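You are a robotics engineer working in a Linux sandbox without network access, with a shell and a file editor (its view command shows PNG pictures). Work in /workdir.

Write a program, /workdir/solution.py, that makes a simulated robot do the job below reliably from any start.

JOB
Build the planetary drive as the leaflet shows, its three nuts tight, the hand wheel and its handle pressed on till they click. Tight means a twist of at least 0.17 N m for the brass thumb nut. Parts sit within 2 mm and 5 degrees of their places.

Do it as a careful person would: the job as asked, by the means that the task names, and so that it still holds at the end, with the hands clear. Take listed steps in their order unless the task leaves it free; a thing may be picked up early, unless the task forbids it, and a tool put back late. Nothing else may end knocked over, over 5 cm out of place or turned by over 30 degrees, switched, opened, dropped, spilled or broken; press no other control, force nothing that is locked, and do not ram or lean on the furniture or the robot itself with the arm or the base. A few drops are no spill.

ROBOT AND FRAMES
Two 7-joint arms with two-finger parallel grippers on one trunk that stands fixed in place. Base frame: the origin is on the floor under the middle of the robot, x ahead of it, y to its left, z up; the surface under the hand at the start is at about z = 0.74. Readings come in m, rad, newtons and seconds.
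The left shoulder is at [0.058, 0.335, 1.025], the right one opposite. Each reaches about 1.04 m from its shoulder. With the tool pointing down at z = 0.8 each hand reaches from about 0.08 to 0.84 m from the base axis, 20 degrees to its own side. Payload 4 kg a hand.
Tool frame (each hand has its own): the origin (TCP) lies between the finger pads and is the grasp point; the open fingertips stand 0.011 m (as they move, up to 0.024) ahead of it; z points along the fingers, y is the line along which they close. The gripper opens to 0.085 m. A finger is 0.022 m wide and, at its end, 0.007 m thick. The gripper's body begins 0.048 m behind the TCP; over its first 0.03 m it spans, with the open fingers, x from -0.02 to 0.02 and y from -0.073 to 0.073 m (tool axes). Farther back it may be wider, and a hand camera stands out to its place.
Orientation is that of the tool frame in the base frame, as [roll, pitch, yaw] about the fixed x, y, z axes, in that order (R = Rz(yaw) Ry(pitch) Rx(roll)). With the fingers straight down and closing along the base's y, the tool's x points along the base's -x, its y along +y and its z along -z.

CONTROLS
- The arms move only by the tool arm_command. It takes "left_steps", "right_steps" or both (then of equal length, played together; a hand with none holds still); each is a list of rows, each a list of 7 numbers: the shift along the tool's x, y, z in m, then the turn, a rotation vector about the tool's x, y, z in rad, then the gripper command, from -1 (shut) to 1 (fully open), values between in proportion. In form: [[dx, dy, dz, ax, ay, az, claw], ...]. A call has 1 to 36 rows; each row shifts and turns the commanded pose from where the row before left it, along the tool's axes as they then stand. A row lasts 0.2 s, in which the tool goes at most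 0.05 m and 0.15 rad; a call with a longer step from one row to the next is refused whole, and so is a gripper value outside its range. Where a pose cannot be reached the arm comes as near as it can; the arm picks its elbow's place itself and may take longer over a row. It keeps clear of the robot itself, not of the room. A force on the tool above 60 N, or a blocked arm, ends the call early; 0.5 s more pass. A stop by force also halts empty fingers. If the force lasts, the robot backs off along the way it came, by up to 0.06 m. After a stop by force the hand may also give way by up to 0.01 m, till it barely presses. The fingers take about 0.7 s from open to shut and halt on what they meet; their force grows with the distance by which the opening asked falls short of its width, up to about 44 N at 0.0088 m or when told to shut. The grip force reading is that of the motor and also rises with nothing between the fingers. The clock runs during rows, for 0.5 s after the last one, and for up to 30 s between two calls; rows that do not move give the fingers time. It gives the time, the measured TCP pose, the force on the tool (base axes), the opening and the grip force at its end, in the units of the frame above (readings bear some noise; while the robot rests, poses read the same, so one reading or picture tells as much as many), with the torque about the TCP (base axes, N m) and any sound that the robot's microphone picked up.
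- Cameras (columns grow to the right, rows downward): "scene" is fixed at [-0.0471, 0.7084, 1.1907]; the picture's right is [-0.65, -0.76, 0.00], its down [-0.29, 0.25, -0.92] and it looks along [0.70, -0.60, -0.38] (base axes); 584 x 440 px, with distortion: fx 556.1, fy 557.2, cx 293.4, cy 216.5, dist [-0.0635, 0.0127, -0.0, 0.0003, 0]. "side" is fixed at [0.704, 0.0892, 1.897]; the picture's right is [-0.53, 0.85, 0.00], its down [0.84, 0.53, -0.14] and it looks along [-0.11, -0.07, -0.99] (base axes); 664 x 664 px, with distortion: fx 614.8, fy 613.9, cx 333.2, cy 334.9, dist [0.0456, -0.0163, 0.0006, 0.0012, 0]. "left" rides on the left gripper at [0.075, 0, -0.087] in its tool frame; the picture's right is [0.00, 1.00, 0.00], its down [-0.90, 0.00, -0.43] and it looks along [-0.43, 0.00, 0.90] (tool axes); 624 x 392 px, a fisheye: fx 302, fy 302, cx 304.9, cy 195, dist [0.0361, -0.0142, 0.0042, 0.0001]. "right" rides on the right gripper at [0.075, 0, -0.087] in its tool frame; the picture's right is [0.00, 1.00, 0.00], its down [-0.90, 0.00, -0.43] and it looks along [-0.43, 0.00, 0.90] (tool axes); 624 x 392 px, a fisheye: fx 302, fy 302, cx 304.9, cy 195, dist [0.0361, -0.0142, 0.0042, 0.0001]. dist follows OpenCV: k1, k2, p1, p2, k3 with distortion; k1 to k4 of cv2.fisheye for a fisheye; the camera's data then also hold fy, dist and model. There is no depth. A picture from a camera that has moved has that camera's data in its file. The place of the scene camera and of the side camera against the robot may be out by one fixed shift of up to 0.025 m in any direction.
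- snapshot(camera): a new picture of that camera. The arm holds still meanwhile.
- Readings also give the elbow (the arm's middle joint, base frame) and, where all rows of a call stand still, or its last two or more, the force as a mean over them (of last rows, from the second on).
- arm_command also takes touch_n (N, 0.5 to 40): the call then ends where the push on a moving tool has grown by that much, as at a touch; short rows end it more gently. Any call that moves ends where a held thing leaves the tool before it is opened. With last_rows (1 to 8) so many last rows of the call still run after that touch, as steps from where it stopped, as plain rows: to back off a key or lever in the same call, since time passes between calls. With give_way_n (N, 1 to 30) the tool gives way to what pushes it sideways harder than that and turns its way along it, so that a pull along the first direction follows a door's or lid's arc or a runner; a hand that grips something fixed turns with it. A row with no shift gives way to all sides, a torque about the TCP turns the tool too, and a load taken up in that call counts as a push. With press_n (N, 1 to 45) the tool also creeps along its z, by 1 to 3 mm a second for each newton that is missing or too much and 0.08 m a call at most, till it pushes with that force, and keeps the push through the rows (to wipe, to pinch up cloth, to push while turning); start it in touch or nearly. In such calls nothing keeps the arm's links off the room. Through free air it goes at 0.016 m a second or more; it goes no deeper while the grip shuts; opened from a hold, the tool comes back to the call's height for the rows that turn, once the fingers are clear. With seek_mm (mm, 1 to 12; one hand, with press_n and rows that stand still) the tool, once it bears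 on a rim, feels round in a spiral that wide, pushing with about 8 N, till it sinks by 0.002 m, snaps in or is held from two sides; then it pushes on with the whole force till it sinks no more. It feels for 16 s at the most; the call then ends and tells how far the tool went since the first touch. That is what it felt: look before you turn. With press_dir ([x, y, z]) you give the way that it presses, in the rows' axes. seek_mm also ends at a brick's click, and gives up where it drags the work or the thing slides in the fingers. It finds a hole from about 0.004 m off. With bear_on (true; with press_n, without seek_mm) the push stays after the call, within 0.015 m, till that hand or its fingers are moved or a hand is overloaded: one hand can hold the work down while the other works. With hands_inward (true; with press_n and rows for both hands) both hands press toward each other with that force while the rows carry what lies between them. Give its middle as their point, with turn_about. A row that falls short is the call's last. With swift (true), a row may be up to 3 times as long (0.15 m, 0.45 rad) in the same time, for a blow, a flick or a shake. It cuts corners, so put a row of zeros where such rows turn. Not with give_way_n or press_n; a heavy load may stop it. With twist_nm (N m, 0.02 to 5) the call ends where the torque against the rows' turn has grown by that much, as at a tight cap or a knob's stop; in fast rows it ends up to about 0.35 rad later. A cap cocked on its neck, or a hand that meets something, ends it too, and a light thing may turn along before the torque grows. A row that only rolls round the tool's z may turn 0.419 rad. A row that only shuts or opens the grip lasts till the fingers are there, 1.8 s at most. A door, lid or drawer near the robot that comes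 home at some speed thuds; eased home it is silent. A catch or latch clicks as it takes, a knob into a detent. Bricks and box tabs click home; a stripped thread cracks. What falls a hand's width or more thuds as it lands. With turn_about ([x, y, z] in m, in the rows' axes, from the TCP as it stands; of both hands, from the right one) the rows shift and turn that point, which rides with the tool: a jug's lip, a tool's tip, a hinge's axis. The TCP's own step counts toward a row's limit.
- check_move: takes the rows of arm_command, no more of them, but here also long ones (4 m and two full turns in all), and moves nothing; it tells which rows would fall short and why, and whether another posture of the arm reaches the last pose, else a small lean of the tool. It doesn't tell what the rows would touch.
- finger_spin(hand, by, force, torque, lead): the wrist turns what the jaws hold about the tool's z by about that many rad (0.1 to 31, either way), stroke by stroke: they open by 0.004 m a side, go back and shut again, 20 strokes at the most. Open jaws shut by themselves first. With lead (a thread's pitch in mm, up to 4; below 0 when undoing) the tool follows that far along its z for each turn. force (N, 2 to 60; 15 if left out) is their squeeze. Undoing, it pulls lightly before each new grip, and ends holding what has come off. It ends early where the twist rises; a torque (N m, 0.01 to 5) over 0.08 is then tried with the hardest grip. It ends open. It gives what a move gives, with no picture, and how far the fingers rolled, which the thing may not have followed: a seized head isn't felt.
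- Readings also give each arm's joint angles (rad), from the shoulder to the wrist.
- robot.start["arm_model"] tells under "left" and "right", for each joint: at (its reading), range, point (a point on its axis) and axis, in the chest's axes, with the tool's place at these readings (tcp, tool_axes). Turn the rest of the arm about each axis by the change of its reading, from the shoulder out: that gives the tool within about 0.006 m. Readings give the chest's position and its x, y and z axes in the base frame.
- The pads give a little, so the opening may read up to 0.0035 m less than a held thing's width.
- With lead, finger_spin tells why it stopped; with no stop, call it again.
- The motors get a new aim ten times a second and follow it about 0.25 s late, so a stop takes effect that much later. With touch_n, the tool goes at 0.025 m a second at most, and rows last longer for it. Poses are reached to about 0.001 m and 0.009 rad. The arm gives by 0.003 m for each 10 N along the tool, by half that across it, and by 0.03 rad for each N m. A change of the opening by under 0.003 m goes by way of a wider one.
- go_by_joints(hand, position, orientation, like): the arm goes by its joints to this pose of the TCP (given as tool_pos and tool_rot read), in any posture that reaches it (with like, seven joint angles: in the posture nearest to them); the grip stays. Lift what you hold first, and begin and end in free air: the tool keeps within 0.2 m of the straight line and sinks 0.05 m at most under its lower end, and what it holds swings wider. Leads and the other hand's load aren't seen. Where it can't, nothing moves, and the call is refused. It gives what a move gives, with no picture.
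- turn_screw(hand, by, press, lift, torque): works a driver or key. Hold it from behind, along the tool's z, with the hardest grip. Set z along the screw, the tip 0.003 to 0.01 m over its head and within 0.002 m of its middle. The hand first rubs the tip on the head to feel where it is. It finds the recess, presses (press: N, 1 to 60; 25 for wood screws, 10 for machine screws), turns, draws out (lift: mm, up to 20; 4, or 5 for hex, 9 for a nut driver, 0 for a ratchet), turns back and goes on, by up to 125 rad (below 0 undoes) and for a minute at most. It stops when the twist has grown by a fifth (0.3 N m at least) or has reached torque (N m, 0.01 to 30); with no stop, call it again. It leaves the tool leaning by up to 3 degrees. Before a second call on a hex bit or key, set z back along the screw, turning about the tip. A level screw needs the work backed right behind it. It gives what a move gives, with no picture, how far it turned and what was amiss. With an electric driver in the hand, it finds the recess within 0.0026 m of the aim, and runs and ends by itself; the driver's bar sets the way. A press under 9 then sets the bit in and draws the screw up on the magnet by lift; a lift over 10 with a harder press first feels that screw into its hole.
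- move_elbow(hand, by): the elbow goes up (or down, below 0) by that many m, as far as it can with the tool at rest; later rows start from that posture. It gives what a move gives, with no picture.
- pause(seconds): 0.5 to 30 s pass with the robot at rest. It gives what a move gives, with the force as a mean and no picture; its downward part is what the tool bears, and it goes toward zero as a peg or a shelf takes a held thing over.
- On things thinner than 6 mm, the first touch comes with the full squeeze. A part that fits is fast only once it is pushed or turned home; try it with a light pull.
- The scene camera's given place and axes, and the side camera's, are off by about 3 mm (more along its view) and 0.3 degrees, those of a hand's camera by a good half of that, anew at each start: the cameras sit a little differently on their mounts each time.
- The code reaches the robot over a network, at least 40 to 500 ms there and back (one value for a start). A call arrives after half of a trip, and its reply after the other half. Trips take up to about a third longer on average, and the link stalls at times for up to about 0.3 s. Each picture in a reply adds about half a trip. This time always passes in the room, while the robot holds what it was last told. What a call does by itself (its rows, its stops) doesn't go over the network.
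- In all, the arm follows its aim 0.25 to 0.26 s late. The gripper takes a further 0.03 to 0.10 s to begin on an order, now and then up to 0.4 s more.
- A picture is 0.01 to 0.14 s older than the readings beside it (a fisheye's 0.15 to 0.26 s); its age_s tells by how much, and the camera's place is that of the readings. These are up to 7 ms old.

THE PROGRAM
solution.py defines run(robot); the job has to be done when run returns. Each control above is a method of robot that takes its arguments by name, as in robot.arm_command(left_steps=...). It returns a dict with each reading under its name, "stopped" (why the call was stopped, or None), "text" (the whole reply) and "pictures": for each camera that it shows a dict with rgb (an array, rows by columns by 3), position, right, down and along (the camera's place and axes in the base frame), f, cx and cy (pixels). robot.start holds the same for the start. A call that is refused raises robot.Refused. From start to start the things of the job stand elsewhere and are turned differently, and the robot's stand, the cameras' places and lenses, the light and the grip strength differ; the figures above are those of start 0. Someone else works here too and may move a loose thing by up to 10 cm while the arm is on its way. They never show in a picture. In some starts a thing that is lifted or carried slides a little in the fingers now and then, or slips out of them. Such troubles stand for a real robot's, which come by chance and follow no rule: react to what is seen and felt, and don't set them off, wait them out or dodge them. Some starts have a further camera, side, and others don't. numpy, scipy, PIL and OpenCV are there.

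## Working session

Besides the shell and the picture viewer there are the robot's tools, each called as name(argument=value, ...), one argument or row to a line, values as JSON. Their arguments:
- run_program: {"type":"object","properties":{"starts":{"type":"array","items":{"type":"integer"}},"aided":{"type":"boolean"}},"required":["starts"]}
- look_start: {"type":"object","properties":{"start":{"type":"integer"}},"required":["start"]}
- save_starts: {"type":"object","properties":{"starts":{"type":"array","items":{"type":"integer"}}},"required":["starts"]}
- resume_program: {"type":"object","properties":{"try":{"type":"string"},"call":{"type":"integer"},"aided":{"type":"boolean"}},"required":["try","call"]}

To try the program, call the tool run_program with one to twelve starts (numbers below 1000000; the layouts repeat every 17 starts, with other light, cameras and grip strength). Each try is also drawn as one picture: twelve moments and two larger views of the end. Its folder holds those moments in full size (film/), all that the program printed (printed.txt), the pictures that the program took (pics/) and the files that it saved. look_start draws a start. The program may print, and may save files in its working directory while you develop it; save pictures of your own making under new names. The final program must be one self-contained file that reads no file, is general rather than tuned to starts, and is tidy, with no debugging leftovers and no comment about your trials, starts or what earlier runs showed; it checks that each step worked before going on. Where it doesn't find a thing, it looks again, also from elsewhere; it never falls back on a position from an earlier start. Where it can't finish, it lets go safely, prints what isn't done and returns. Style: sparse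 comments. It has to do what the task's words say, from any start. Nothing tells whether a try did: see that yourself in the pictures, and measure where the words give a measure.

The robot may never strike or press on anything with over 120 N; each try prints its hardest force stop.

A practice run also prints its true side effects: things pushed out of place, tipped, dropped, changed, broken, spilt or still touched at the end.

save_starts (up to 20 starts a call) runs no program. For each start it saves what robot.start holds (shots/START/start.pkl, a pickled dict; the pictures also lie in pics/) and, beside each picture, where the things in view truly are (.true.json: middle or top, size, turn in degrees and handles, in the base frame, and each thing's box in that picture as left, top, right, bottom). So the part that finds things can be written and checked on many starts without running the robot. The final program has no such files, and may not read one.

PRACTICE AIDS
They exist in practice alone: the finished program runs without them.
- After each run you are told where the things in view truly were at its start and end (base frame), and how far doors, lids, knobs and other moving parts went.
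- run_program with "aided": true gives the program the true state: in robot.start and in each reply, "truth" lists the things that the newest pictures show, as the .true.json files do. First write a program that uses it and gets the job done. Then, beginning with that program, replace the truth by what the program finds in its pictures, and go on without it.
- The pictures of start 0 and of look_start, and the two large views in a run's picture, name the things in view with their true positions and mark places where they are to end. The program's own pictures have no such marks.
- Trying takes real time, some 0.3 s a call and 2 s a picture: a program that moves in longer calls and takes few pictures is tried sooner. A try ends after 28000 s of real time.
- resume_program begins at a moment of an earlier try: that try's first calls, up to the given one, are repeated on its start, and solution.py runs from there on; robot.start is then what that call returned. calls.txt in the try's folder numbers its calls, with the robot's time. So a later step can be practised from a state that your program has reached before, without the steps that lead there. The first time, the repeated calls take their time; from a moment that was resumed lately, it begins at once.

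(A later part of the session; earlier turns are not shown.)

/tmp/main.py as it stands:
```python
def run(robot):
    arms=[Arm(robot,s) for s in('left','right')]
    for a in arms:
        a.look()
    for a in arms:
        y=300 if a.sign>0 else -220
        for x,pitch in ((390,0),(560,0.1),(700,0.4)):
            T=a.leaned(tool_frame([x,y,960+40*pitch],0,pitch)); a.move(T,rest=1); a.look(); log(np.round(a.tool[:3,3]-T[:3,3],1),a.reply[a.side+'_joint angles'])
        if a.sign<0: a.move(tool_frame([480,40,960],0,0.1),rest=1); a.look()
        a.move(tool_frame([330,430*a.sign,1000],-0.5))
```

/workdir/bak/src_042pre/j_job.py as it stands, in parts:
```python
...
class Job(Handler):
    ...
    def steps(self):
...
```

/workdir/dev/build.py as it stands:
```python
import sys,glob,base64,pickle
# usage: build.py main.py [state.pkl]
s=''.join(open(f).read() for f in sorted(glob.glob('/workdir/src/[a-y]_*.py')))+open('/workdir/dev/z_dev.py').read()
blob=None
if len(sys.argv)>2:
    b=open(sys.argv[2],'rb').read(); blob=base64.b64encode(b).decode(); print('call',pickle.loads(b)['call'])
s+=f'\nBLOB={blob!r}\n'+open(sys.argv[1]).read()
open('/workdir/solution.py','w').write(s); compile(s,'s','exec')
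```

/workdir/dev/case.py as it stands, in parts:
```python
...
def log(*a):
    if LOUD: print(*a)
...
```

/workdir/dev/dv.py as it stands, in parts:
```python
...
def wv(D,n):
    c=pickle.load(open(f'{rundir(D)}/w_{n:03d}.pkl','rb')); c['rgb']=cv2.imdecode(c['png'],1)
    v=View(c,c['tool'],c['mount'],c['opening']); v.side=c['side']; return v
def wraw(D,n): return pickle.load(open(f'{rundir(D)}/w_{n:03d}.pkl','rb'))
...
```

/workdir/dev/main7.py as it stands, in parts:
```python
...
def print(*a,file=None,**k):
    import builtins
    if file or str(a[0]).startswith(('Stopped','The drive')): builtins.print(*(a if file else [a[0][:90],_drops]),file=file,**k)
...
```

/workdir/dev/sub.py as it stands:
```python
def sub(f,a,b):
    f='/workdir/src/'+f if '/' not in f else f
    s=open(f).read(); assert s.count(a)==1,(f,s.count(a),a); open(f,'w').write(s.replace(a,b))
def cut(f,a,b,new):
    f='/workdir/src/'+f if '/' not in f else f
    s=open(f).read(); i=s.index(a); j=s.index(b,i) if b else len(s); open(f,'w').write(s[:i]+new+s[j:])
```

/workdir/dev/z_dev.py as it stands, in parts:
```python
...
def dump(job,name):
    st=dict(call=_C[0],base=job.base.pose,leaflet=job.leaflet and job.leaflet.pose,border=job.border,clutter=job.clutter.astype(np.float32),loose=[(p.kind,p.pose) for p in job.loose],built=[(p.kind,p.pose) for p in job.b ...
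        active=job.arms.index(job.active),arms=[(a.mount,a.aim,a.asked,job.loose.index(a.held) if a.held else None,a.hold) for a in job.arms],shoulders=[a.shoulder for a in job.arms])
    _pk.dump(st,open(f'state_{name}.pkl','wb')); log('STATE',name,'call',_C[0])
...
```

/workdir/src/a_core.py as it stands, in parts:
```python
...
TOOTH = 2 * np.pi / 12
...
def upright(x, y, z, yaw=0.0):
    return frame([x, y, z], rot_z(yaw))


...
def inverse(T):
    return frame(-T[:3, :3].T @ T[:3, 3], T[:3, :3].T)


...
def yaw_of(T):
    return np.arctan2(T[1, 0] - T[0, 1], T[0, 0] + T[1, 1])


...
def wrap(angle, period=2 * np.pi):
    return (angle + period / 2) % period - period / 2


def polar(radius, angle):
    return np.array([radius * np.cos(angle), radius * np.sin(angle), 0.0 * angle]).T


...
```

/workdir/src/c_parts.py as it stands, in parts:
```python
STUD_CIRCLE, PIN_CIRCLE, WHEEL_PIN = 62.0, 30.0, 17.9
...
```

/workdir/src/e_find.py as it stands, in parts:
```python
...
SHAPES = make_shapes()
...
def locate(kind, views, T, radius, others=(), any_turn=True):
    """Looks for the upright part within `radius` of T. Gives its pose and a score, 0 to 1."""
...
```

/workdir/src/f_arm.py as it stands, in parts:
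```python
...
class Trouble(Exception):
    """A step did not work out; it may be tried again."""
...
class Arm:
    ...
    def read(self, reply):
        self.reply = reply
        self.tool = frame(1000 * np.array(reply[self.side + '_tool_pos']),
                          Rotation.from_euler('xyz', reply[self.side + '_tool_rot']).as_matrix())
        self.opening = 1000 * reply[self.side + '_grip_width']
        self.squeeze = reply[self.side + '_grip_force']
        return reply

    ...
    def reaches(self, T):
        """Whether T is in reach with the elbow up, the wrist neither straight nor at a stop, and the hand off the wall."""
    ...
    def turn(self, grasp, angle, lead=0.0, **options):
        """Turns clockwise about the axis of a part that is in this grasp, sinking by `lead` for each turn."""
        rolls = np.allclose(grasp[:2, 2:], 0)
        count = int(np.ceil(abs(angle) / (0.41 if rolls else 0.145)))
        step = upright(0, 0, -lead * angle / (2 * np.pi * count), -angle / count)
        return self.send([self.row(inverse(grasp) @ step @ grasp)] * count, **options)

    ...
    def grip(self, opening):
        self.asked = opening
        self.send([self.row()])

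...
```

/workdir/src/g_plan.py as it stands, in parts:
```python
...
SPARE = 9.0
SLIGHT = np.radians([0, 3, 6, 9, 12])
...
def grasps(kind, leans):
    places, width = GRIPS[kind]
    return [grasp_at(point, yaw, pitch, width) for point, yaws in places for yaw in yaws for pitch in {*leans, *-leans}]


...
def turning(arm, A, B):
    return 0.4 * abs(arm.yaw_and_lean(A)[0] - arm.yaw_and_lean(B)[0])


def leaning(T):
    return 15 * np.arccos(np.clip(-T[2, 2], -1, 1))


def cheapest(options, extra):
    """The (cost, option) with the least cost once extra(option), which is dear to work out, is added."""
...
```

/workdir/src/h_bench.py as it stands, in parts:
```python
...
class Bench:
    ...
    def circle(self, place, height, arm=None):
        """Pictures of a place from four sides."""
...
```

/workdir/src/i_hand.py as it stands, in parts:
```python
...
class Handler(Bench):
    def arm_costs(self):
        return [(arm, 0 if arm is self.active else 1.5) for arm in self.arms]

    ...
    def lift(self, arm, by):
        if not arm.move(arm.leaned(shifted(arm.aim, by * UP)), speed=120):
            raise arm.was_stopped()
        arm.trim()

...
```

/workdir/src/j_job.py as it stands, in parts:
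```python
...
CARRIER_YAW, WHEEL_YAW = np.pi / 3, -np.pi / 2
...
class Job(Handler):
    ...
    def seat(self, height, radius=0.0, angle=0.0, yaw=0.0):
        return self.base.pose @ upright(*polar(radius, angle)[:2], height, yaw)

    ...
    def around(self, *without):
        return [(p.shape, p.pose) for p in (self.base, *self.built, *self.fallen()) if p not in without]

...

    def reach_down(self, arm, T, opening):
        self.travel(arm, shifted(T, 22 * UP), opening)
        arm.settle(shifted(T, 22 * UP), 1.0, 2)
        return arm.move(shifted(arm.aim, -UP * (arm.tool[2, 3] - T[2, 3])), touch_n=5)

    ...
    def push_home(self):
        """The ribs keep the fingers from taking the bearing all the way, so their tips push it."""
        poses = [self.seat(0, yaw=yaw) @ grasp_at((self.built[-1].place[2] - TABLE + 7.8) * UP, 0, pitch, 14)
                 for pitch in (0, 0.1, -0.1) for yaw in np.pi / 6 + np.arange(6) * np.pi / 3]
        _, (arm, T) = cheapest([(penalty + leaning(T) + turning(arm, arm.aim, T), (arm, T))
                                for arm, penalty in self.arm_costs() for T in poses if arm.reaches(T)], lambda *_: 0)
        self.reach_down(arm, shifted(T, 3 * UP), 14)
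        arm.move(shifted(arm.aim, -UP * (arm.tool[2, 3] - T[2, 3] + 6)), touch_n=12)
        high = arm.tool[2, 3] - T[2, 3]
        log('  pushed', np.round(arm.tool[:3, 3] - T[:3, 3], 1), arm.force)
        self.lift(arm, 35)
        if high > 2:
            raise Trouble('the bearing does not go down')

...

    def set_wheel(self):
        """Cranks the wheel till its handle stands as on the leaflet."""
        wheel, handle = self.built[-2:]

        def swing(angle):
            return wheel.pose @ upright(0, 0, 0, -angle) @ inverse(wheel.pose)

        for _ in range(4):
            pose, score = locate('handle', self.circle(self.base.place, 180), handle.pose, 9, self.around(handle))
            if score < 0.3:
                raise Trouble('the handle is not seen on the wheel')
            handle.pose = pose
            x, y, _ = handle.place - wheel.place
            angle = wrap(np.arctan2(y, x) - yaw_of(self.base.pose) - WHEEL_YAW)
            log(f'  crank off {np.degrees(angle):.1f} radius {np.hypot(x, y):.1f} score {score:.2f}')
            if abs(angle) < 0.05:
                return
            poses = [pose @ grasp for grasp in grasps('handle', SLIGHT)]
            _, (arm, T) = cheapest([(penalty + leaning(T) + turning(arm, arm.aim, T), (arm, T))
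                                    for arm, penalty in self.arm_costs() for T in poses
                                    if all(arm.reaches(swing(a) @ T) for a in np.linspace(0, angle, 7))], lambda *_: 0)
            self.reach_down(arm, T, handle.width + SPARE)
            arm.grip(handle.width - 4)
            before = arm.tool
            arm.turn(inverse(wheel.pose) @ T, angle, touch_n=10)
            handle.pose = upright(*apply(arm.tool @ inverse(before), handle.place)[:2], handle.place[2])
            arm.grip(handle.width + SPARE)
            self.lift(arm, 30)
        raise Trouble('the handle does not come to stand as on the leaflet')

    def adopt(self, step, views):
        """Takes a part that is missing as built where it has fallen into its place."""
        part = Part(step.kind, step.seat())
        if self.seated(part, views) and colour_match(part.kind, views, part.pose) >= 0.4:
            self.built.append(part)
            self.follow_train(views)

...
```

```bash
cd /workdir; cat > /tmp/e.py <<'EOF'
exec(open('/workdir/dev/sub.py').read())
cut('j_job.py',"    def set_wheel(self):","    def adopt(self, step, views):",'''    def set_wheel(self):
        """Cranks the wheel till its handle stands as on the leaflet."""
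        wheel, handle = self.built[-2:]
        places = [wheel.pose @ upright(x, y, 12) for x, y, _ in polar(WHEEL_PIN, np.arange(12) * TOOTH)]
        for _ in range(4):
            views = self.circle(self.base.place, 180)
            pose, score = max((locate('handle', views, T, 5, self.around(handle)) for T in places), key=lambda found: found[1])
            if score < 0.3:
                raise Trouble('the handle is not seen on the wheel')
            handle.pose = pose
            x, y, _ = handle.place - wheel.place
            angle = wrap(np.arctan2(y, x) - yaw_of(self.base.pose) - WHEEL_YAW)
            log(f'  crank off {np.degrees(angle):.1f} radius {np.hypot(x, y):.1f} score {score:.2f}')
            if abs(angle) < 0.05:
                return
            swings = [wheel.pose @ upright(0, 0, 0, -turn) @ inverse(wheel.pose) for turn in np.linspace(0, angle, 7)]
            arm, T = self.handiest([pose @ grasp for grasp in grasps('handle', SLIGHT)], swings)
            self.reach_down(arm, T, handle.width + SPARE)
            arm.grip(handle.width - 4)
            arm.turn(inverse(wheel.pose) @ T, angle, touch_n=10)
            log('  cranked', arm.side, round(leaning(T) / 15, 2), arm.force, arm.squeeze)
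            arm.grip(handle.width + SPARE)
            self.lift(arm, 30)
        raise Trouble('the handle does not come to stand as on the leaflet')

''')
sub('j_job.py',"""        _, (arm, T) = cheapest([(penalty + leaning(T) + turning(arm, arm.aim, T), (arm, T))
                                for arm, penalty in self.arm_costs() for T in poses if arm.reaches(T)], lambda *_: 0)
""","""        arm, T = self.handiest(poses)
""")
sub('j_job.py',"""    def reach_down(self, arm, T, opening):
""","""    def handiest(self, poses, moves=(np.eye(4),)):
        \"\"\"The arm and the one of these poses that is easiest for it, and that it also reaches after each of the moves.\"\"\"
        options = [(penalty + leaning(T) + turning(arm, arm.aim, T), (arm, T)) for arm, penalty in self.arm_costs()
                   for T in poses if all(arm.reaches(move @ T) for move in moves)]
        if not options:
            raise Trouble('the work is out of reach')
        return min(options, key=lambda option: option[0])[1]

    def reach_down(self, arm, T, opening):
""")
EOF
python /tmp/e.py
cat > dev/main10.py <<'EOF'
# misses of the handle's first presses on purpose (run aided)
_run=run; _init=Job.__init__; _advance=Job.advance
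def _init2(self,robot):
    _init(self,robot); _J.append(self)
    rng=np.random.default_rng(int(abs(self.arms[0].tool[0,3])*1000)%1000)
    from itertools import chain
    errs=[polar(rng.uniform(2.0,4.5),rng.uniform(0,6.28)) for _ in range(2)]
    log('INJECT',np.round(errs,1)); self.pin_aims=chain(errs,self.pin_aims)
    if rng.uniform()<0.6:
        e=rng.choice([-1,1])*rng.uniform(0.1,0.9); log('INJECT wheel',np.degrees(e))
        self.steps[17].seat=lambda: self.seat(96.3,yaw=WHEEL_YAW+e)
def _advance2(self):
    k=min(self.done,len(self.built)); dump(self,f'{k:02d}'); log('=====',k,self.steps[k].kind); return _advance(self)
Job.__init__=_init2; Job.advance=_advance2
def run(robot): _run(Spy(robot))
EOF
cat > /tmp/t.py <<'EOF'
exec(open('/workdir/dev/case.py').read())
import time
for run in ('043_start52','043_start67','043_start58'):
    L=open(f'/workdir/runs/{run}/log.txt').read().split('\n')
    n=int([l for l in L if '(look' in l][-1].split('look')[1].split()[0])
    print(run,n,[k for k,_ in wraw(run,n)['parts']][-3:])
    v=wv(run,n); parts=wraw(run,n)['parts']
    W=[T for k,T in parts if k=='wheel'][0]
    others=[(SHAPES[k],T) for k,T in parts if k!='handle']
    t=time.time()
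    f=[locate('handle',[v]*4,W@upright(x,y,12),5,others) for x,y,_ in polar(WHEEL_PIN,np.arange(12)*TOOTH)]
    print(np.round([s for _,s in f],2),time.time()-t)
EOF
python /tmp/t.py
```

```text
043_start52 194 ['wheel', 'handle', 'base']
[0.59 0.26 0.19 0.14 0.14 0.1  0.1  0.12 0.15 0.17 0.12 0.24] 1.2212259769439697
043_start67 164 ['wheel', 'handle', 'base']
[0.48 0.29 0.25 0.15 0.15 0.12 0.17 0.24 0.14 0.15 0.19 0.24] 1.078357458114624
043_start58 189 ['wheel', 'handle', 'base']
[0.62 0.21 0.21 0.17 0.07 0.06 0.08 0.1  0.12 0.15 0.11 0.2 ] 1.1379926204681396
```

```bash
cd /workdir; python dev/build.py dev/main10.py
```

```text
(no output)
```

run_program(
  starts=[174,134,52,55,61,64],
  aided=true,
)

```text
start 174: the program ran to its end; ended at 1249 s after 742 calls; force stops 0; side effects: none; picture: runs/046_start174/film.png
truly, at the start (base frame, m): ball bearing middle [0.362, -0.08, 0.744], turned -177.0 degrees; ball bearing middle [0.411, -0.202, 0.744], turned 69.0 degrees; pulley carrier middle [0.47, 0.373, 0.758], turned 141.0 degrees; sun carrier middle [0.682, -0.037, 0.761], turned 88.0 degrees; ring gear middle [0.463, 0.222, 0.752], turned -42.0 degrees; planet gear middle [0.588, -0.078, 0.749], turned -110.0 degrees; planet gear middle [0.733, 0.14, 0.749], turned -113.0 degrees; planet gear middle [0.606, -0.233, 0.749], turned -71.0 degrees; ring gear middle [0.669, 0.295, 0.752], turned -95.0 degrees; planet gear middle [0.428, 0.06, 0.749], turned 149.0 degrees; planet gear middle [0.6, -0.015, 0.749], turned -72.0 degrees; planet gear middle [0.759, -0.131, 0.749], turned -164.0 degrees; sun gear middle [0.587, -0.171, 0.765], turned 177.0 degrees; bearing bridge middle [0.689, 0.461, 0.746], turned -170.0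 degrees; brass thumb nut middle [0.673, -0.149, 0.747], turned -166.0 degrees; brass thumb nut middle [0.474, -0.357, 0.747], turned 169.0 degrees
truly, at the end (base frame, m): ball bearing middle [0.615, 0.091, 0.753], turned -176.0 degrees; ball bearing middle [0.615, 0.09, 0.827], turned 76.0 degrees; pulley carrier middle [0.619, 0.097, 0.769], turned 149.0 degrees; sun carrier middle [0.619, 0.097, 0.791], turned 149.0 degrees; ring gear middle [0.623, 0.091, 0.808], turned -90.0 degrees; planet gear middle [0.585, 0.091, 0.779], turned -133.0 degrees; planet gear middle [0.63, 0.116, 0.779], turned 135.0 degrees; planet gear middle [0.585, 0.091, 0.804], turned 14.0 degrees; ring gear middle [0.623, 0.09, 0.783], turned -90.0 degrees; planet gear middle [0.63, 0.065, 0.779], turned 166.0 degrees; planet gear middle [0.63, 0.117, 0.804], turned -45.0 degrees; planet gear middle [0.63, 0.064, 0.804], turned 135.0 degrees; sun gear middle [0.615, 0.09, 0.82], turned -118.0 degrees; bearing bridge middle [0.607, 0.076, 0.827], turned 150.0 degrees; brass thumb nut middle [0.584, 0.144, 0.835], turned 172.0 degrees; brass thumb nut middle [0.584, 0.037, 0.835], turned -167.0 degrees
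planet: the planet is not where it was
handle: the handle does not go into its place
handle: the handle is not where it was
handle: the handle does not go into its place
The drive is built.

start 134: the program ran to its end; ended at 1398 s after 767 calls; force stops 0; side effects: none; picture: runs/046_start134/film.png
truly, at the start (base frame, m): ball bearing middle [0.359, -0.061, 0.744], turned -145.0 degrees; ball bearing middle [0.692, -0.405, 0.744], turned 11.0 degrees; pulley carrier middle [0.567, 0.334, 0.758], turned 125.0 degrees; sun carrier middle [0.664, -0.111, 0.761], turned -170.0 degrees; ring gear middle [0.578, 0.175, 0.752], turned -90.0 degrees; planet gear middle [0.453, 0.147, 0.749], turned -164.0 degrees; planet gear middle [0.529, -0.28, 0.749], turned 70.0 degrees; planet gear middle [0.429, -0.049, 0.749], turned 176.0 degrees; ring gear middle [0.73, 0.192, 0.752], turned -80.0 degrees; planet gear middle [0.97, -0.207, 0.749], turned -113.0 degrees; planet gear middle [0.523, -0.148, 0.749], turned -105.0 degrees; planet gear middle [0.754, -0.048, 0.749], turned -69.0 degrees; sun gear middle [0.705, -0.227, 0.765], turned -77.0 degrees; bearing bridge middle [0.755, 0.374, 0.746], turned -61.0 degrees; brass thumb nut middle [0.74, 0.046, 0.747], turned -36.0 degrees; brass thumb nut middle [0.751, -0.373, 0.747], turned 144.0 degrees
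truly, at the end (base frame, m): ball bearing middle [0.616, -0.01, 0.827], turned -136.0 degrees; ball bearing middle [0.615, -0.01, 0.753], turned 12.0 degrees; pulley carrier middle [0.619, -0.003, 0.769], turned 149.0 degrees; sun carrier middle [0.608, -0.01, 0.791], turned -90.0 degrees; ring gear middle [0.623, -0.01, 0.783], turned -90.0 degrees; planet gear middle [0.585, -0.009, 0.779], turned -162.0 degrees; planet gear middle [0.63, 0.016, 0.804], turned 77.0 degrees; planet gear middle [0.629, -0.036, 0.779], turned 164.0 degrees; ring gear middle [0.624, -0.01, 0.808], turned -90.0 degrees; planet gear middle [0.63, -0.036, 0.804], turned -132.0 degrees; planet gear middle [0.63, 0.016, 0.779], turned -134.0 degrees; planet gear middle [0.585, -0.009, 0.804], turned -12.0 degrees; sun gear middle [0.616, -0.01, 0.82], turned -63.0 degrees; bearing bridge middle [0.631, -0.01, 0.827], turned -90.0 degrees; brass thumb nut middle [0.677, -0.01, 0.835], turned -49.0 degrees; brass thumb nut middle [0.584, 0.044, 0.835], turned 123.0 degrees
pulley carrier: the pulley carrier is not where it was
nut: the right hand was stopped: stopped in row 11 (right hand): the held thing left the tool; the commanded pose is now the measured one
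nut: the right hand was stopped: stopped in row 8 (right hand): the held thing left the tool; the commanded pose is now the measured one
handle: the handle does not go into its place
handle: the handle does not go into its place
The drive is built.

start 52: the program ran to its end; ended at 1090 s after 609 calls; force stops 0; side effects: none; picture: runs/046_start52/film.png
truly, at the start (base frame, m): ball bearing middle [0.734, -0.114, 0.744], turned -53.0 degrees; ball bearing middle [0.31, -0.272, 0.744], turned -156.0 degrees; pulley carrier middle [0.513, 0.395, 0.758], turned 99.0 degrees; sun carrier middle [0.714, 0.002, 0.761], turned -137.0 degrees; ring gear middle [0.516, 0.198, 0.752], turned 117.0 degrees; planet gear middle [0.8, -0.314, 0.749], turned -35.0 degrees; planet gear middle [0.797, -0.072, 0.749], turned 168.0 degrees; planet gear middle [0.569, -0.217, 0.749], turned -111.0 degrees; ring gear middle [0.729, 0.186, 0.752], turned -102.0 degrees; planet gear middle [0.48, -0.018, 0.749], turned 116.0 degrees; planet gear middle [0.503, -0.163, 0.749], turned 71.0 degrees; planet gear middle [0.706, -0.393, 0.749], turned 117.0 degrees; sun gear middle [0.679, -0.144, 0.765], turned 158.0 degrees; bearing bridge middle [0.816, 0.367, 0.746], turned -72.0 degrees; brass thumb nut middle [0.375, -0.273, 0.747], turned 55.0 degrees; brass thumb nut middle [0.918, -0.31, 0.747], turned 64.0 degrees
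truly, at the end (base frame, m): ball bearing middle [0.616, -0.01, 0.827], turned -53.0 degrees; ball bearing middle [0.615, -0.01, 0.753], turned -155.0 degrees; pulley carrier middle [0.619, -0.016, 0.769], turned 32.0 degrees; sun carrier middle [0.608, -0.01, 0.791], turned -89.0 degrees; ring gear middle [0.611, -0.017, 0.808], turned 150.0 degrees; planet gear middle [0.585, -0.01, 0.804], turned -76.0 degrees; planet gear middle [0.631, -0.035, 0.804], turned -168.0 degrees; planet gear middle [0.631, -0.035, 0.779], turned -166.0 degrees; ring gear middle [0.623, -0.009, 0.783], turned -90.0 degrees; planet gear middle [0.629, 0.016, 0.779], turned 78.0 degrees; planet gear middle [0.585, -0.01, 0.779], turned 45.0 degrees; planet gear middle [0.629, 0.017, 0.804], turned 162.0 degrees; sun gear middle [0.615, -0.01, 0.82], turned 155.0 degrees; bearing bridge middle [0.631, -0.01, 0.827], turned -90.0 degrees; brass thumb nut middle [0.584, 0.044, 0.835], turned 84.0 degrees; brass thumb nut middle [0.584, -0.063, 0.835], turned 42.0 degrees
handle: the handle does not go into its place
handle: the handle does not go into its place
The drive is built.

start 55: the program ran to its end; ended at 1212 s after 683 calls; force stops 0; side effects: none; picture: runs/046_start55/film.png
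truly, at the start (base frame, m): ball bearing middle [0.362, -0.08, 0.744], turned -177.0 degrees; ball bearing middle [0.411, -0.202, 0.744], turned 69.0 degrees; pulley carrier middle [0.471, 0.373, 0.758], turned 141.0 degrees; sun carrier middle [0.682, -0.037, 0.761], turned 88.0 degrees; ring gear middle [0.463, 0.222, 0.752], turned -42.0 degrees; planet gear middle [0.588, -0.078, 0.749], turned -110.0 degrees; planet gear middle [0.733, 0.14, 0.749], turned -113.0 degrees; planet gear middle [0.606, -0.233, 0.749], turned -71.0 degrees; ring gear middle [0.669, 0.294, 0.752], turned -95.0 degrees; planet gear middle [0.428, 0.06, 0.749], turned 149.0 degrees; planet gear middle [0.6, -0.016, 0.749], turned -72.0 degrees; planet gear middle [0.759, -0.131, 0.749], turned -164.0 degrees; sun gear middle [0.587, -0.172, 0.765], turned 177.0 degrees; bearing bridge middle [0.689, 0.461, 0.746], turned -170.0 degrees; brass thumb nut middle [0.673, -0.149, 0.747], turned -166.0 degrees; brass thumb nut middle [0.474, -0.357, 0.747], turned 169.0 degrees
truly, at the end (base frame, m): ball bearing middle [0.615, 0.09, 0.827], turned 178.0 degrees; ball bearing middle [0.615, 0.09, 0.753], turned 69.0 degrees; pulley carrier middle [0.619, 0.096, 0.769], turned 149.0 degrees; sun carrier middle [0.62, 0.096, 0.791], turned 144.0 degrees; ring gear middle [0.624, 0.09, 0.808], turned -90.0 degrees; planet gear middle [0.585, 0.09, 0.779], turned -134.0 degrees; planet gear middle [0.63, 0.064, 0.779], turned -134.0 degrees; planet gear middle [0.585, 0.093, 0.804], turned -62.0 degrees; ring gear middle [0.624, 0.09, 0.783], turned -90.0 degrees; planet gear middle [0.631, 0.115, 0.779], turned 46.0 degrees; planet gear middle [0.633, 0.114, 0.804], turned -1.0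 degrees; planet gear middle [0.628, 0.062, 0.804], turned -91.0 degrees; sun gear middle [0.615, 0.089, 0.82], turned -178.0 degrees; bearing bridge middle [0.607, 0.076, 0.827], turned 150.0 degrees; brass thumb nut middle [0.584, 0.144, 0.835], turned -155.0 degrees; brass thumb nut middle [0.584, 0.036, 0.835], turned 173.0 degrees
pulley carrier: the pulley carrier is not where it was
handle: the handle does not go into its place
The drive is built.

start 61: the program ran to its end; ended at 1375 s after 668 calls; force stops 0; side effects: none; picture: runs/046_start61/film.png
truly, at the start (base frame, m): ball bearing middle [0.522, -0.008, 0.744], turned 99.0 degrees; ball bearing middle [0.576, -0.297, 0.744], turned 95.0 degrees; pulley carrier middle [0.552, 0.234, 0.758], turned 74.0 degrees; sun carrier middle [0.654, -0.097, 0.761], turned 1.0 degrees; ring gear middle [0.463, 0.407, 0.752], turned -93.0 degrees; planet gear middle [0.467, -0.048, 0.749], turned -79.0 degrees; planet gear middle [0.763, -0.03, 0.749], turned 37.0 degrees; planet gear middle [0.971, -0.217, 0.749], turned -173.0 degrees; ring gear middle [0.73, 0.248, 0.752], turned 153.0 degrees; planet gear middle [0.458, 0.013, 0.749], turned -170.0 degrees; planet gear middle [0.465, 0.146, 0.749], turned 20.0 degrees; planet gear middle [0.534, -0.133, 0.749], turned 62.0 degrees; sun gear middle [0.606, -0.222, 0.765], turned 38.0 degrees; bearing bridge middle [0.723, 0.466, 0.746], turned -3.0 degrees; brass thumb nut middle [0.737, -0.344, 0.747], turned -1.0 degrees; brass thumb nut middle [0.663, -0.181, 0.747], turned 144.0 degrees
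truly, at the end (base frame, m): ball bearing middle [0.615, 0.09, 0.827], turned 110.0 degrees; ball bearing middle [0.615, 0.09, 0.753], turned 96.0 degrees; pulley carrier middle [0.619, 0.084, 0.769], turned 30.0 degrees; sun carrier middle [0.619, 0.084, 0.791], turned 31.0 degrees; ring gear middle [0.623, 0.09, 0.808], turned -90.0 degrees; planet gear middle [0.63, 0.116, 0.779], turned -104.0 degrees; planet gear middle [0.585, 0.09, 0.804], turned -12.0 degrees; planet gear middle [0.63, 0.065, 0.804], turned -162.0 degrees; ring gear middle [0.61, 0.083, 0.783], turned 150.0 degrees; planet gear middle [0.63, 0.116, 0.804], turned -134.0 degrees; planet gear middle [0.63, 0.065, 0.779], turned 14.0 degrees; planet gear middle [0.585, 0.09, 0.779], turned 46.0 degrees; sun gear middle [0.615, 0.09, 0.82], turned 26.0 degrees; bearing bridge middle [0.607, 0.103, 0.827], turned 30.0 degrees; brass thumb nut middle [0.584, 0.036, 0.835], turned 22.0 degrees; brass thumb nut middle [0.677, 0.09, 0.835], turned 125.0 degrees
handle: the handle does not go into its place
handle: the handle is not where it was
The drive is built.

start 64: the program ran to its end; ended at 1386 s after 823 calls; force stops 0; side effects: none; picture: runs/046_start64/film.png
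truly, at the start (base frame, m): ball bearing middle [0.495, -0.151, 0.744], turned -14.0 degrees; ball bearing middle [0.628, -0.134, 0.744], turned -114.0 degrees; pulley carrier middle [0.541, 0.385, 0.758], turned 97.0 degrees; sun carrier middle [0.731, -0.205, 0.761], turned 117.0 degrees; ring gear middle [0.549, 0.245, 0.752], turned -34.0 degrees; planet gear middle [0.496, -0.024, 0.749], turned -80.0 degrees; planet gear middle [0.71, -0.105, 0.749], turned -99.0 degrees; planet gear middle [0.719, -0.461, 0.749], turned -7.0 degrees; ring gear middle [0.723, 0.192, 0.752], turned -96.0 degrees; planet gear middle [0.679, 0.081, 0.749], turned -55.0 degrees; planet gear middle [0.611, -0.246, 0.749], turned -85.0 degrees; planet gear middle [0.578, -0.454, 0.749], turned -16.0 degrees; sun gear middle [0.72, -0.292, 0.765], turned -6.0 degrees; bearing bridge middle [0.852, 0.398, 0.746], turned 75.0 degrees; brass thumb nut middle [0.591, -0.181, 0.747], turned 84.0 degrees; brass thumb nut middle [0.722, -0.042, 0.747], turned -33.0 degrees
truly, at the end (base frame, m): ball bearing middle [0.615, -0.01, 0.827], turned -13.0 degrees; ball bearing middle [0.615, -0.01, 0.753], turned -114.0 degrees; pulley carrier middle [0.619, -0.016, 0.769], turned 30.0 degrees; sun carrier middle [0.618, -0.002, 0.791], turned 156.0 degrees; ring gear middle [0.623, -0.009, 0.808], turned -90.0 degrees; planet gear middle [0.63, 0.017, 0.779], turned -107.0 degrees; planet gear middle [0.63, -0.035, 0.779], turned -107.0 degrees; planet gear middle [0.627, 0.019, 0.804], turned -89.0 degrees; ring gear middle [0.623, -0.009, 0.783], turned -90.0 degrees; planet gear middle [0.585, -0.01, 0.779], turned -76.0 degrees; planet gear middle [0.633, -0.033, 0.804], turned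 -62.0 degrees; planet gear middle [0.585, -0.013, 0.804], turned -121.0 degrees; sun gear middle [0.615, -0.01, 0.82], turned 122.0 degrees; bearing bridge middle [0.607, 0.003, 0.827], turned 30.0 degrees; brass thumb nut middle [0.677, -0.01, 0.835], turned 74.0 degrees; brass thumb nut middle [0.584, 0.044, 0.835], turned -7.0 degrees
planet: the right hand was stopped: stopped in row 9 (right hand): the held thing left the tool; the commanded pose is now the measured one
nut: the right hand was stopped: stopped in row 2 (right hand): the held thing left the tool; the commanded pose is now the measured one
handle: the handle does not go into its place
handle: the handle does not go into its place
The drive is built.
```

```bash
cd /workdir; for s in 174 134 52 55 61 64; do echo "#### $s"; grep INJECT -A1 runs/046_start$s/log.txt | grep -v look | cut -c1-100; sed -n '/===== 17/,$p' runs/046_start$s/log.txt | grep "built\|lowered\|crank\|TROUBLE\|set down\|traced\|stand up\|hold fixed" | cut -c1-190; done
```

```text
#### 174
[0 0s] INJECT [[1.9 0.6 0. ]
 [2.2 3.6 0. ]]
[566 986s]   hold fixed [-0.3 -0.1  0. ] [-0.  -0.  -1.8] 0.37; moved [-0.3 -0.   0. ] [-0.  -0.  -1.9] 0.37; free [-0.4 -0.   0.1] [ 0.  -0.5 -1.9] 0.38;
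[572 991s]   lowered [ 0.54  0.2  -0.92] rot [-0.   0.  -0.3] F [-2.6 -1.2 10.7] w 53.6
[577 997s]   built wheel [-0.01 -0.03 -0.05] yaw 1.5 score 0.39
[589 1020s]   built wheel [ 0.17 -0.03  0.03] yaw -0.7 score 0.47
[601 1040s]   hold fixed [0.3 0.1 0.1] [-0.  0.  0.] 0.46; moved [0.3 0.1 0.1] [ 0. -0.  0.] 0.46; free [ 0.5  0.1 -0.5] [-0.  -0.9 -0. ] 0.47;
[604 1043s]   lowered [ 4.95 -0.38  3.81] rot [ 0.1 -0.6 -0.3] F [0.9 0.  1.7] w 18.8
[605 1044s]   lowered [6.89 0.83 2.84] rot [ 0.3 -1.1 -0.4] F [-0.8 -2.5 12.4] w 18.8
[606 1045s]   lowered [9.25 0.78 0.88] rot [ 0.5 -1.8 -0.4] F [-0.8 -5.6 26.5] w 18.8
[606 1045s] TROUBLE the handle does not go into its place
[608 1046s] set down at [455. 100. 740.] needed -9 limit 58 wound 4.0
[623 1074s]   built wheel [-0.48 -0.03 -0.67] yaw 1.5 score 0.45
[626 1078s] TROUBLE the handle is not where it was
[643 1106s]   traced handle score 0.41 at [445.2  96.4 747.9] tilt 85
[646 1106s] stand up handle left [445.  96. 748.] tilt 85 wound 3.8 lean 12 width 19
[654 1118s] set down at [455. 100. 740.] needed -73 limit 58 wound 4.8
[674 1153s]   traced handle score 0.56 at [454.7  94.2 741.1] tilt 0
[683 1166s]   hold fixed [-0.   0.3  0. ] [-0. -0. -0.] 0.44; moved [-0.   0.3  0. ] [-0. -0.  0.] 0.44; free [ 0.   0.3 -0.2] [ 0.  -0.4 -0. ] 0.45;
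[688 1171s]   lowered [ 0.68 -0.6  10.97] rot [ 0.4  0.  -0.1] F [ 0.7 -0.1  0. ] w 18.8
[688 1171s] TROUBLE the handle does not go into its place
[689 1171s] set down at [455. 100. 740.] needed 0 limit 58 wound 4.7
[701 1191s]   built wheel [ 0.05 -0.07 -0.26] yaw -1.0 score 0.47
[711 1203s]   hold fixed [0.1 0.3 0. ] [0. 0. 0.] 0.53; moved [0.1 0.4 0. ] [0. 0. 0.] 0.53; free [ 0.3  0.4 -0.2] [-0.   0.3 -0. ] 0.53;
[713 1206s]   lowered [ 1.51 -0.19 -0.94] rot [-0.1 -0.6  0.4] F [-0.4 -0.5  1.7] w 18.7
[717 1209s]   built handle [0.07 0.16 0.35] yaw 0.0 score 0.53
[725 1221s]   crank off -15.2 radius 17.7 score 0.49
[730 1228s]   cranked left 0.0 [-0.1 -0.4 -0.4] 9.6
[740 1242s]   crank off -0.1 radius 17.8 score 0.50
#### 134
[0 0s] INJECT [[-0.1  2.6  0. ]
 [-4.2  1.2  0. ]]
[667 1246s]   hold fixed [-0.2 -0.1  0. ] [ 0. -0.  1.] 0.45; moved [-0.2 -0.1  0. ] [ 0.  -0.   1.3] 0.45; free [-0.7 -0.2  0.7] [-0.  -0.7  0.9] 0.46;
[670 1250s]   lowered [ 0.57  0.37 -0.61] rot [ 0.   0.  -0.1] F [ 0.  -0.3  0.9] w 53.9
[674 1254s]   built wheel [ 0.69 -0.09 -1.12] yaw -1.9 score 0.49
[682 1269s]   built wheel [-0.1   0.55 -1.34] yaw 0.9 score 0.49
[691 1283s]   hold fixed [ 0.3 -0.2 -0.1] [-0. -0.  0.] 0.52; moved [ 0.3 -0.2 -0.1] [ 0. -0.  0.] 0.52; free [ 0.1 -0.2  0.3] [ 0.  -0.1 -0. ] 0.52;
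[694 1287s]   lowered [ 1.12 -0.41 13.1 ] rot [-0.1 -0.2 -0.1] F [-0.4  0.  -0.3] w 18.6
[694 1287s] TROUBLE the handle does not go into its place
[695 1287s] set down at [475.   0. 740.] needed 9 limit 58 wound 0.7
[710 1312s]   built wheel [-0.21 -0.09 -1.46] yaw 0.9 score 0.48
[719 1325s]   hold fixed [ 0.2 -0.1 -0. ] [ 0. -0.  0.] 0.41; moved [ 0.2 -0.1 -0. ] [ 0. -0.  0.] 0.41; free [ 0.2 -0.1 -0.3] [ 0.  -0.7 -0. ] 0.43;
[726 1333s]   lowered [ 1.77 -0.32 13.09] rot [ 0.  -0.2 -0.1] F [-1.  -0.3  1.4] w 18.9
[726 1333s] TROUBLE the handle does not go into its place
[727 1333s] set down at [475.   0. 740.] needed 0 limit 58 wound 4.9
[740 1355s]   built wheel [ 0.24  0.05 -1.46] yaw -0.3 score 0.50
[750 1369s]   hold fixed [ 0.  -0.2  0. ] [-0. -0. -0.] 0.52; moved [ 0.  -0.2  0. ] [-0. -0. -0.] 0.52; free [-0.1 -0.2  0.1] [-0.  0. -0.] 0.52;
[754 1374s]   lowered [ 1.74 -0.47 -0.01] rot [ 0.1 -0.1 -0. ] F [-0.4  0.7  0.6] w 18.8
[758 1379s]   built handle [ 0.19 -0.81  0.12] yaw 0.0 score 0.65
[766 1392s]   crank off 2.4 radius 18.6 score 0.46
#### 52
[0 0s] INJECT [[-0.4  3.6  0. ]
 [ 2.1  0.2  0. ]]
[516 956s]   hold fixed [-0.   0.1  0. ] [ 0.  -0.   0.2] 0.54; moved [-0.   0.1  0. ] [ 0.  -0.   0.2] 0.54; free [-0.   0.1  0.1] [0.  0.2 0.1] 0.55;
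[518 959s]   lowered [ 0.76  0.93 -0.84] rot [ 0.3 -0.3  0.1] F [-0.9 -1.3 10.3] w 53.9
[522 963s]   built wheel [ 0.08 -0.11 -0.51] yaw -0.4 score 0.59
[530 978s]   built wheel [ 0.13  0.51 -0.23] yaw 0.9 score 0.53
[539 991s]   hold fixed [ 0.3  0.3 -0. ] [-0.  0.  0.] 0.55; moved [ 0.3  0.4 -0. ] [-0.  0. -0.] 0.55; free [ 0.4  0.4 -0.2] [-0.   0.1  0. ] 0.56;
[546 998s]   lowered [ 1.24 -1.41 12.05] rot [-0.2 -0.6  0.1] F [ 0.2 -0.5 -0.1] w 18.7
[546 998s] TROUBLE the handle does not go into its place
[547 998s] set down at [475.   0. 740.] needed 0 limit 58 wound 0.7
[559 1017s]   built wheel [ 0.14 -0.26 -0.28] yaw -0.5 score 0.47
[568 1029s]   hold fixed [-0.1  0.2  0. ] [-0.  0. -0.] 0.46; moved [-0.1  0.2  0. ] [0. 0. 0.] 0.46; free [ 0.1  0.2 -0.5] [ 0.  -0.6 -0. ] 0.48;
[570 1032s]   lowered [ 1.15  0.   12.25] rot [0.3 0.1 0.2] F [ 0.   0.  -0.4] w 18.5
[570 1032s] TROUBLE the handle does not go into its place
[571 1032s] set down at [475.   0. 740.] needed 0 limit 58 wound 4.9
[583 1050s]   built wheel [-0.15  0.09 -0.51] yaw 1.0 score 0.49
[592 1063s]   hold fixed [0.1 0.1 0. ] [0. 0. 0.] 0.50; moved [0.1 0.1 0. ] [ 0.  0. -0.] 0.50; free [ 0.2  0.1 -0. ] [0.  0.1 0. ] 0.49;
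[595 1066s]   lowered [ 1.   -0.26 -0.44] rot [ 0.4 -0.4  0.2] F [0.  0.2 0.7] w 18.2
[599 1071s]   built handle [-0.24 -0.43  0.08] yaw 0.0 score 0.62
[607 1083s]   crank off 1.1 radius 18.0 score 0.51
#### 55
[0 0s] INJECT [[ 2.8  0.2  0. ]
 [-0.4 -3.1  0. ]]
[0 0s] INJECT wheel 30.10224719202933
[585 1056s]   hold fixed [-0.2 -0.1  0. ] [0.  0.  1.5] 0.38; moved [-0.2 -0.1  0. ] [0.  0.  1.6] 0.38; free [ 0.  -0.1 -0.2] [-0.  -0.4  1.8] 0.39;
[592 1063s]   lowered [-0.28 -0.83 -0.76] rot [0.  0.1 0.3] F [-0.7 -1.2 10.6] w 53.6
[596 1068s]   built wheel [-0.36 -0.73 -0.46] yaw 4.3 score 0.38
[606 1089s]   built wheel [-0.16  0.07 -0.22] yaw 1.2 score 0.52
[619 1113s]   hold fixed [-0.  0. -0.] [-0.  0. -0.] 0.38; moved [-0.  0. -0.] [-0.  0. -0.] 0.38; free [ 0.1 -0.  -0.4] [-0.  -0.4 -0. ] 0.38;
[622 1117s]   lowered [ 1.54  0.06 12.66] rot [ 0.  -0.3 -0.2] F [-0.6  0.1  0.7] w 18.8
[622 1117s] TROUBLE the handle does not go into its place
[623 1117s] set down at [455.  80. 740.] needed -9 limit 58 wound 4.0
[638 1146s]   built wheel [ 0.17 -0.06 -0.6 ] yaw 1.5 score 0.54
[649 1160s]   hold fixed [-0.3 -0.2  0. ] [0. 0. 0.] 0.46; moved [-0.4 -0.2  0. ] [-0.  0.  0.] 0.47; free [-0.4 -0.2  0.1] [ 0.   0.1 -0. ] 0.46;
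[655 1166s]   lowered [ 0.04  1.21 -0.86] rot [-0.4 -0.2  0. ] F [-0.6  0.9  2.9] w 18.9
[659 1171s]   built handle [-0.9  -0.27  0.6 ] yaw 0.0 score 0.60
[667 1184s]   crank off 25.9 radius 17.8 score 0.53
[671 1191s]   cranked left 0.0 [ 0.7 -0.7  0.3] 11.1
[681 1206s]   crank off 1.5 radius 18.0 score 0.50
#### 61
[0 0s] INJECT [[-0.4  3.6  0. ]
 [ 2.1  0.2  0. ]]
[533 1111s]   hold fixed [0.1 0.1 0. ] [-0.   0.   0.5] 0.48; moved [0.1 0.1 0. ] [-0.   0.   0.5] 0.48; free [-0.1  0.1  0.2] [-0.  -0.5  0.5] 0.48;
[536 1116s]   lowered [-0.02 -1.15 -0.8 ] rot [-0.3 -0.1 -0.1] F [-0.6  0.2  0.8] w 53.2
[540 1121s]   built wheel [-0.08 -0.23 -0.87] yaw 1.0 score 0.55
[548 1139s]   built wheel [ 0.24  0.17 -1.06] yaw -0.7 score 0.49
[560 1163s]   hold fixed [ 0. -0.  0.] [0. 0. 0.] 0.44; moved [0.1 0.2 0. ] [ 0.  0. -0.] 0.42; free [ 0.3  0.  -0.5] [-0.  -0.2 -0. ] 0.45;
[562 1167s]   lowered [ 0.94  1.06 11.89] rot [-0.  -0.5 -0.1] F [-0.7  0.4 -0.3] w 18.7
[562 1167s] TROUBLE the handle does not go into its place
[563 1167s] set down at [455.  80. 740.] needed -1 limit 58 wound 5.0
[575 1192s]   built wheel [-0.2   0.25 -0.21] yaw 0.2 score 0.46
[577 1195s] TROUBLE the handle is not where it was
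[595 1231s]   traced handle score 0.43 at [456.5  71.5 748.3] tilt 84
[596 1231s] stand up handle right [456.  72. 748.] tilt 84 wound 2.1 lean 30 width 19
[603 1246s] set down at [455.  80. 740.] needed -54 limit 58 wound 1.8
[623 1290s]   traced handle score 0.54 at [455.7  83.3 741.2] tilt 0
[632 1306s]   hold fixed [-0.2  0.4 -0. ] [0. 0. 0.] 0.47; moved [-0.2  0.4  0. ] [-0. -0. -0.] 0.47; free [ 0.4  0.4 -0.8] [ 0.   0.7 -0. ] 0.55;
[637 1314s]   lowered [ 1.42  0.4  -1.31] rot [ 0.2 -0.3  0.1] F [-2.5 -1.9 11.3] w 18.6
[641 1319s]   built handle [1.43 0.05 1.06] yaw 0.0 score 0.65
[652 1344s]   crank off 7.0 radius 17.8 score 0.54
[657 1353s]   cranked left 0.0 [ 0.3 -0.1  0.6] 10.5
[667 1370s]   crank off 0.7 radius 17.7 score 0.50
#### 64
[0 0s] INJECT [[-1.9 -3.1  0. ]
 [ 0.9  1.9  0. ]]
[0 0s] INJECT wheel -29.88183190779489
[710 1222s]   hold fixed [0.4 0.4 0. ] [ 0.   0.  -4.2] 0.45; moved [0.3 0.4 0. ] [-0.  -0.  15.7] 0.45; free [0.  0.5 0.5] [ 0.  -0.6 -4.2] 0.46;
[712 1225s]   lowered [ 0.05  0.09 -1.07] rot [-0.   0.2  0. ] F [ 0.2  0.4 -0.5] w 53.1
[716 1228s]   built wheel [-0.28  0.15 -0.81] yaw 1.9 score 0.54
[724 1242s]   built wheel [ 0.02 -0.39 -0.28] yaw 0.4 score 0.54
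[734 1260s]   hold fixed [-0.2  0.   0. ] [0. 0. 0.] 0.50; moved [-0.3  0.   0. ] [ 0. -0.  0.] 0.49; free [ 0.2 -0.1 -0.8] [-0.  -0.9  0. ] 0.52;
[739 1265s]   lowered [ 0.9   0.87 12.04] rot [0.5 0.1 0.1] F [-0.4  0.7 -0.4] w 18.8
[739 1265s] TROUBLE the handle does not go into its place
[740 1265s] set down at [475. -20. 740.] needed 0 limit 58 wound 2.2
[752 1287s]   built wheel [ 0.33 -0.06 -0.7 ] yaw -1.4 score 0.53
[761 1299s]   hold fixed [ 0.6 -0.1 -0. ] [-0. -0. -0.] 0.48; moved [ 0.6 -0.1 -0. ] [ 0. -0.  0.] 0.49; free [ 0.9 -0.1 -0.6] [ 0.  -0.7 -0. ] 0.51;
[763 1301s]   lowered [ 1.17 -0.28  9.43] rot [ 0.  -0.1  0.4] F [ 0.1  0.8 -0.6] w 18.5
[763 1301s] TROUBLE the handle does not go into its place
[764 1301s] set down at [475. -20. 740.] needed 0 limit 58 wound 4.8
[778 1322s]   built wheel [-0.32  0.32 -1.02] yaw 2.1 score 0.51
[787 1334s]   hold fixed [0.1 0.  0. ] [-0.  0. -0.] 0.53; moved [0.1 0.  0. ] [ 0. -0.  0.] 0.53; free [ 0.1 -0.   0.1] [-0.   0.5 -0. ] 0.53;
[792 1339s]   lowered [-0.38 -0.61 -0.66] rot [ 0.5 -0.3  0.1] F [ 0.1 -0.1  1.7] w 18.6
[796 1343s]   built handle [-0.64 -0.16  0.24] yaw 0.0 score 0.68
[804 1356s]   crank off -29.0 radius 18.2 score 0.54
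[810 1364s]   cranked right 0.0 [-0.2  0.4  0.5] 9.4
[821 1379s]   crank off 0.3 radius 17.6 score 0.53
```

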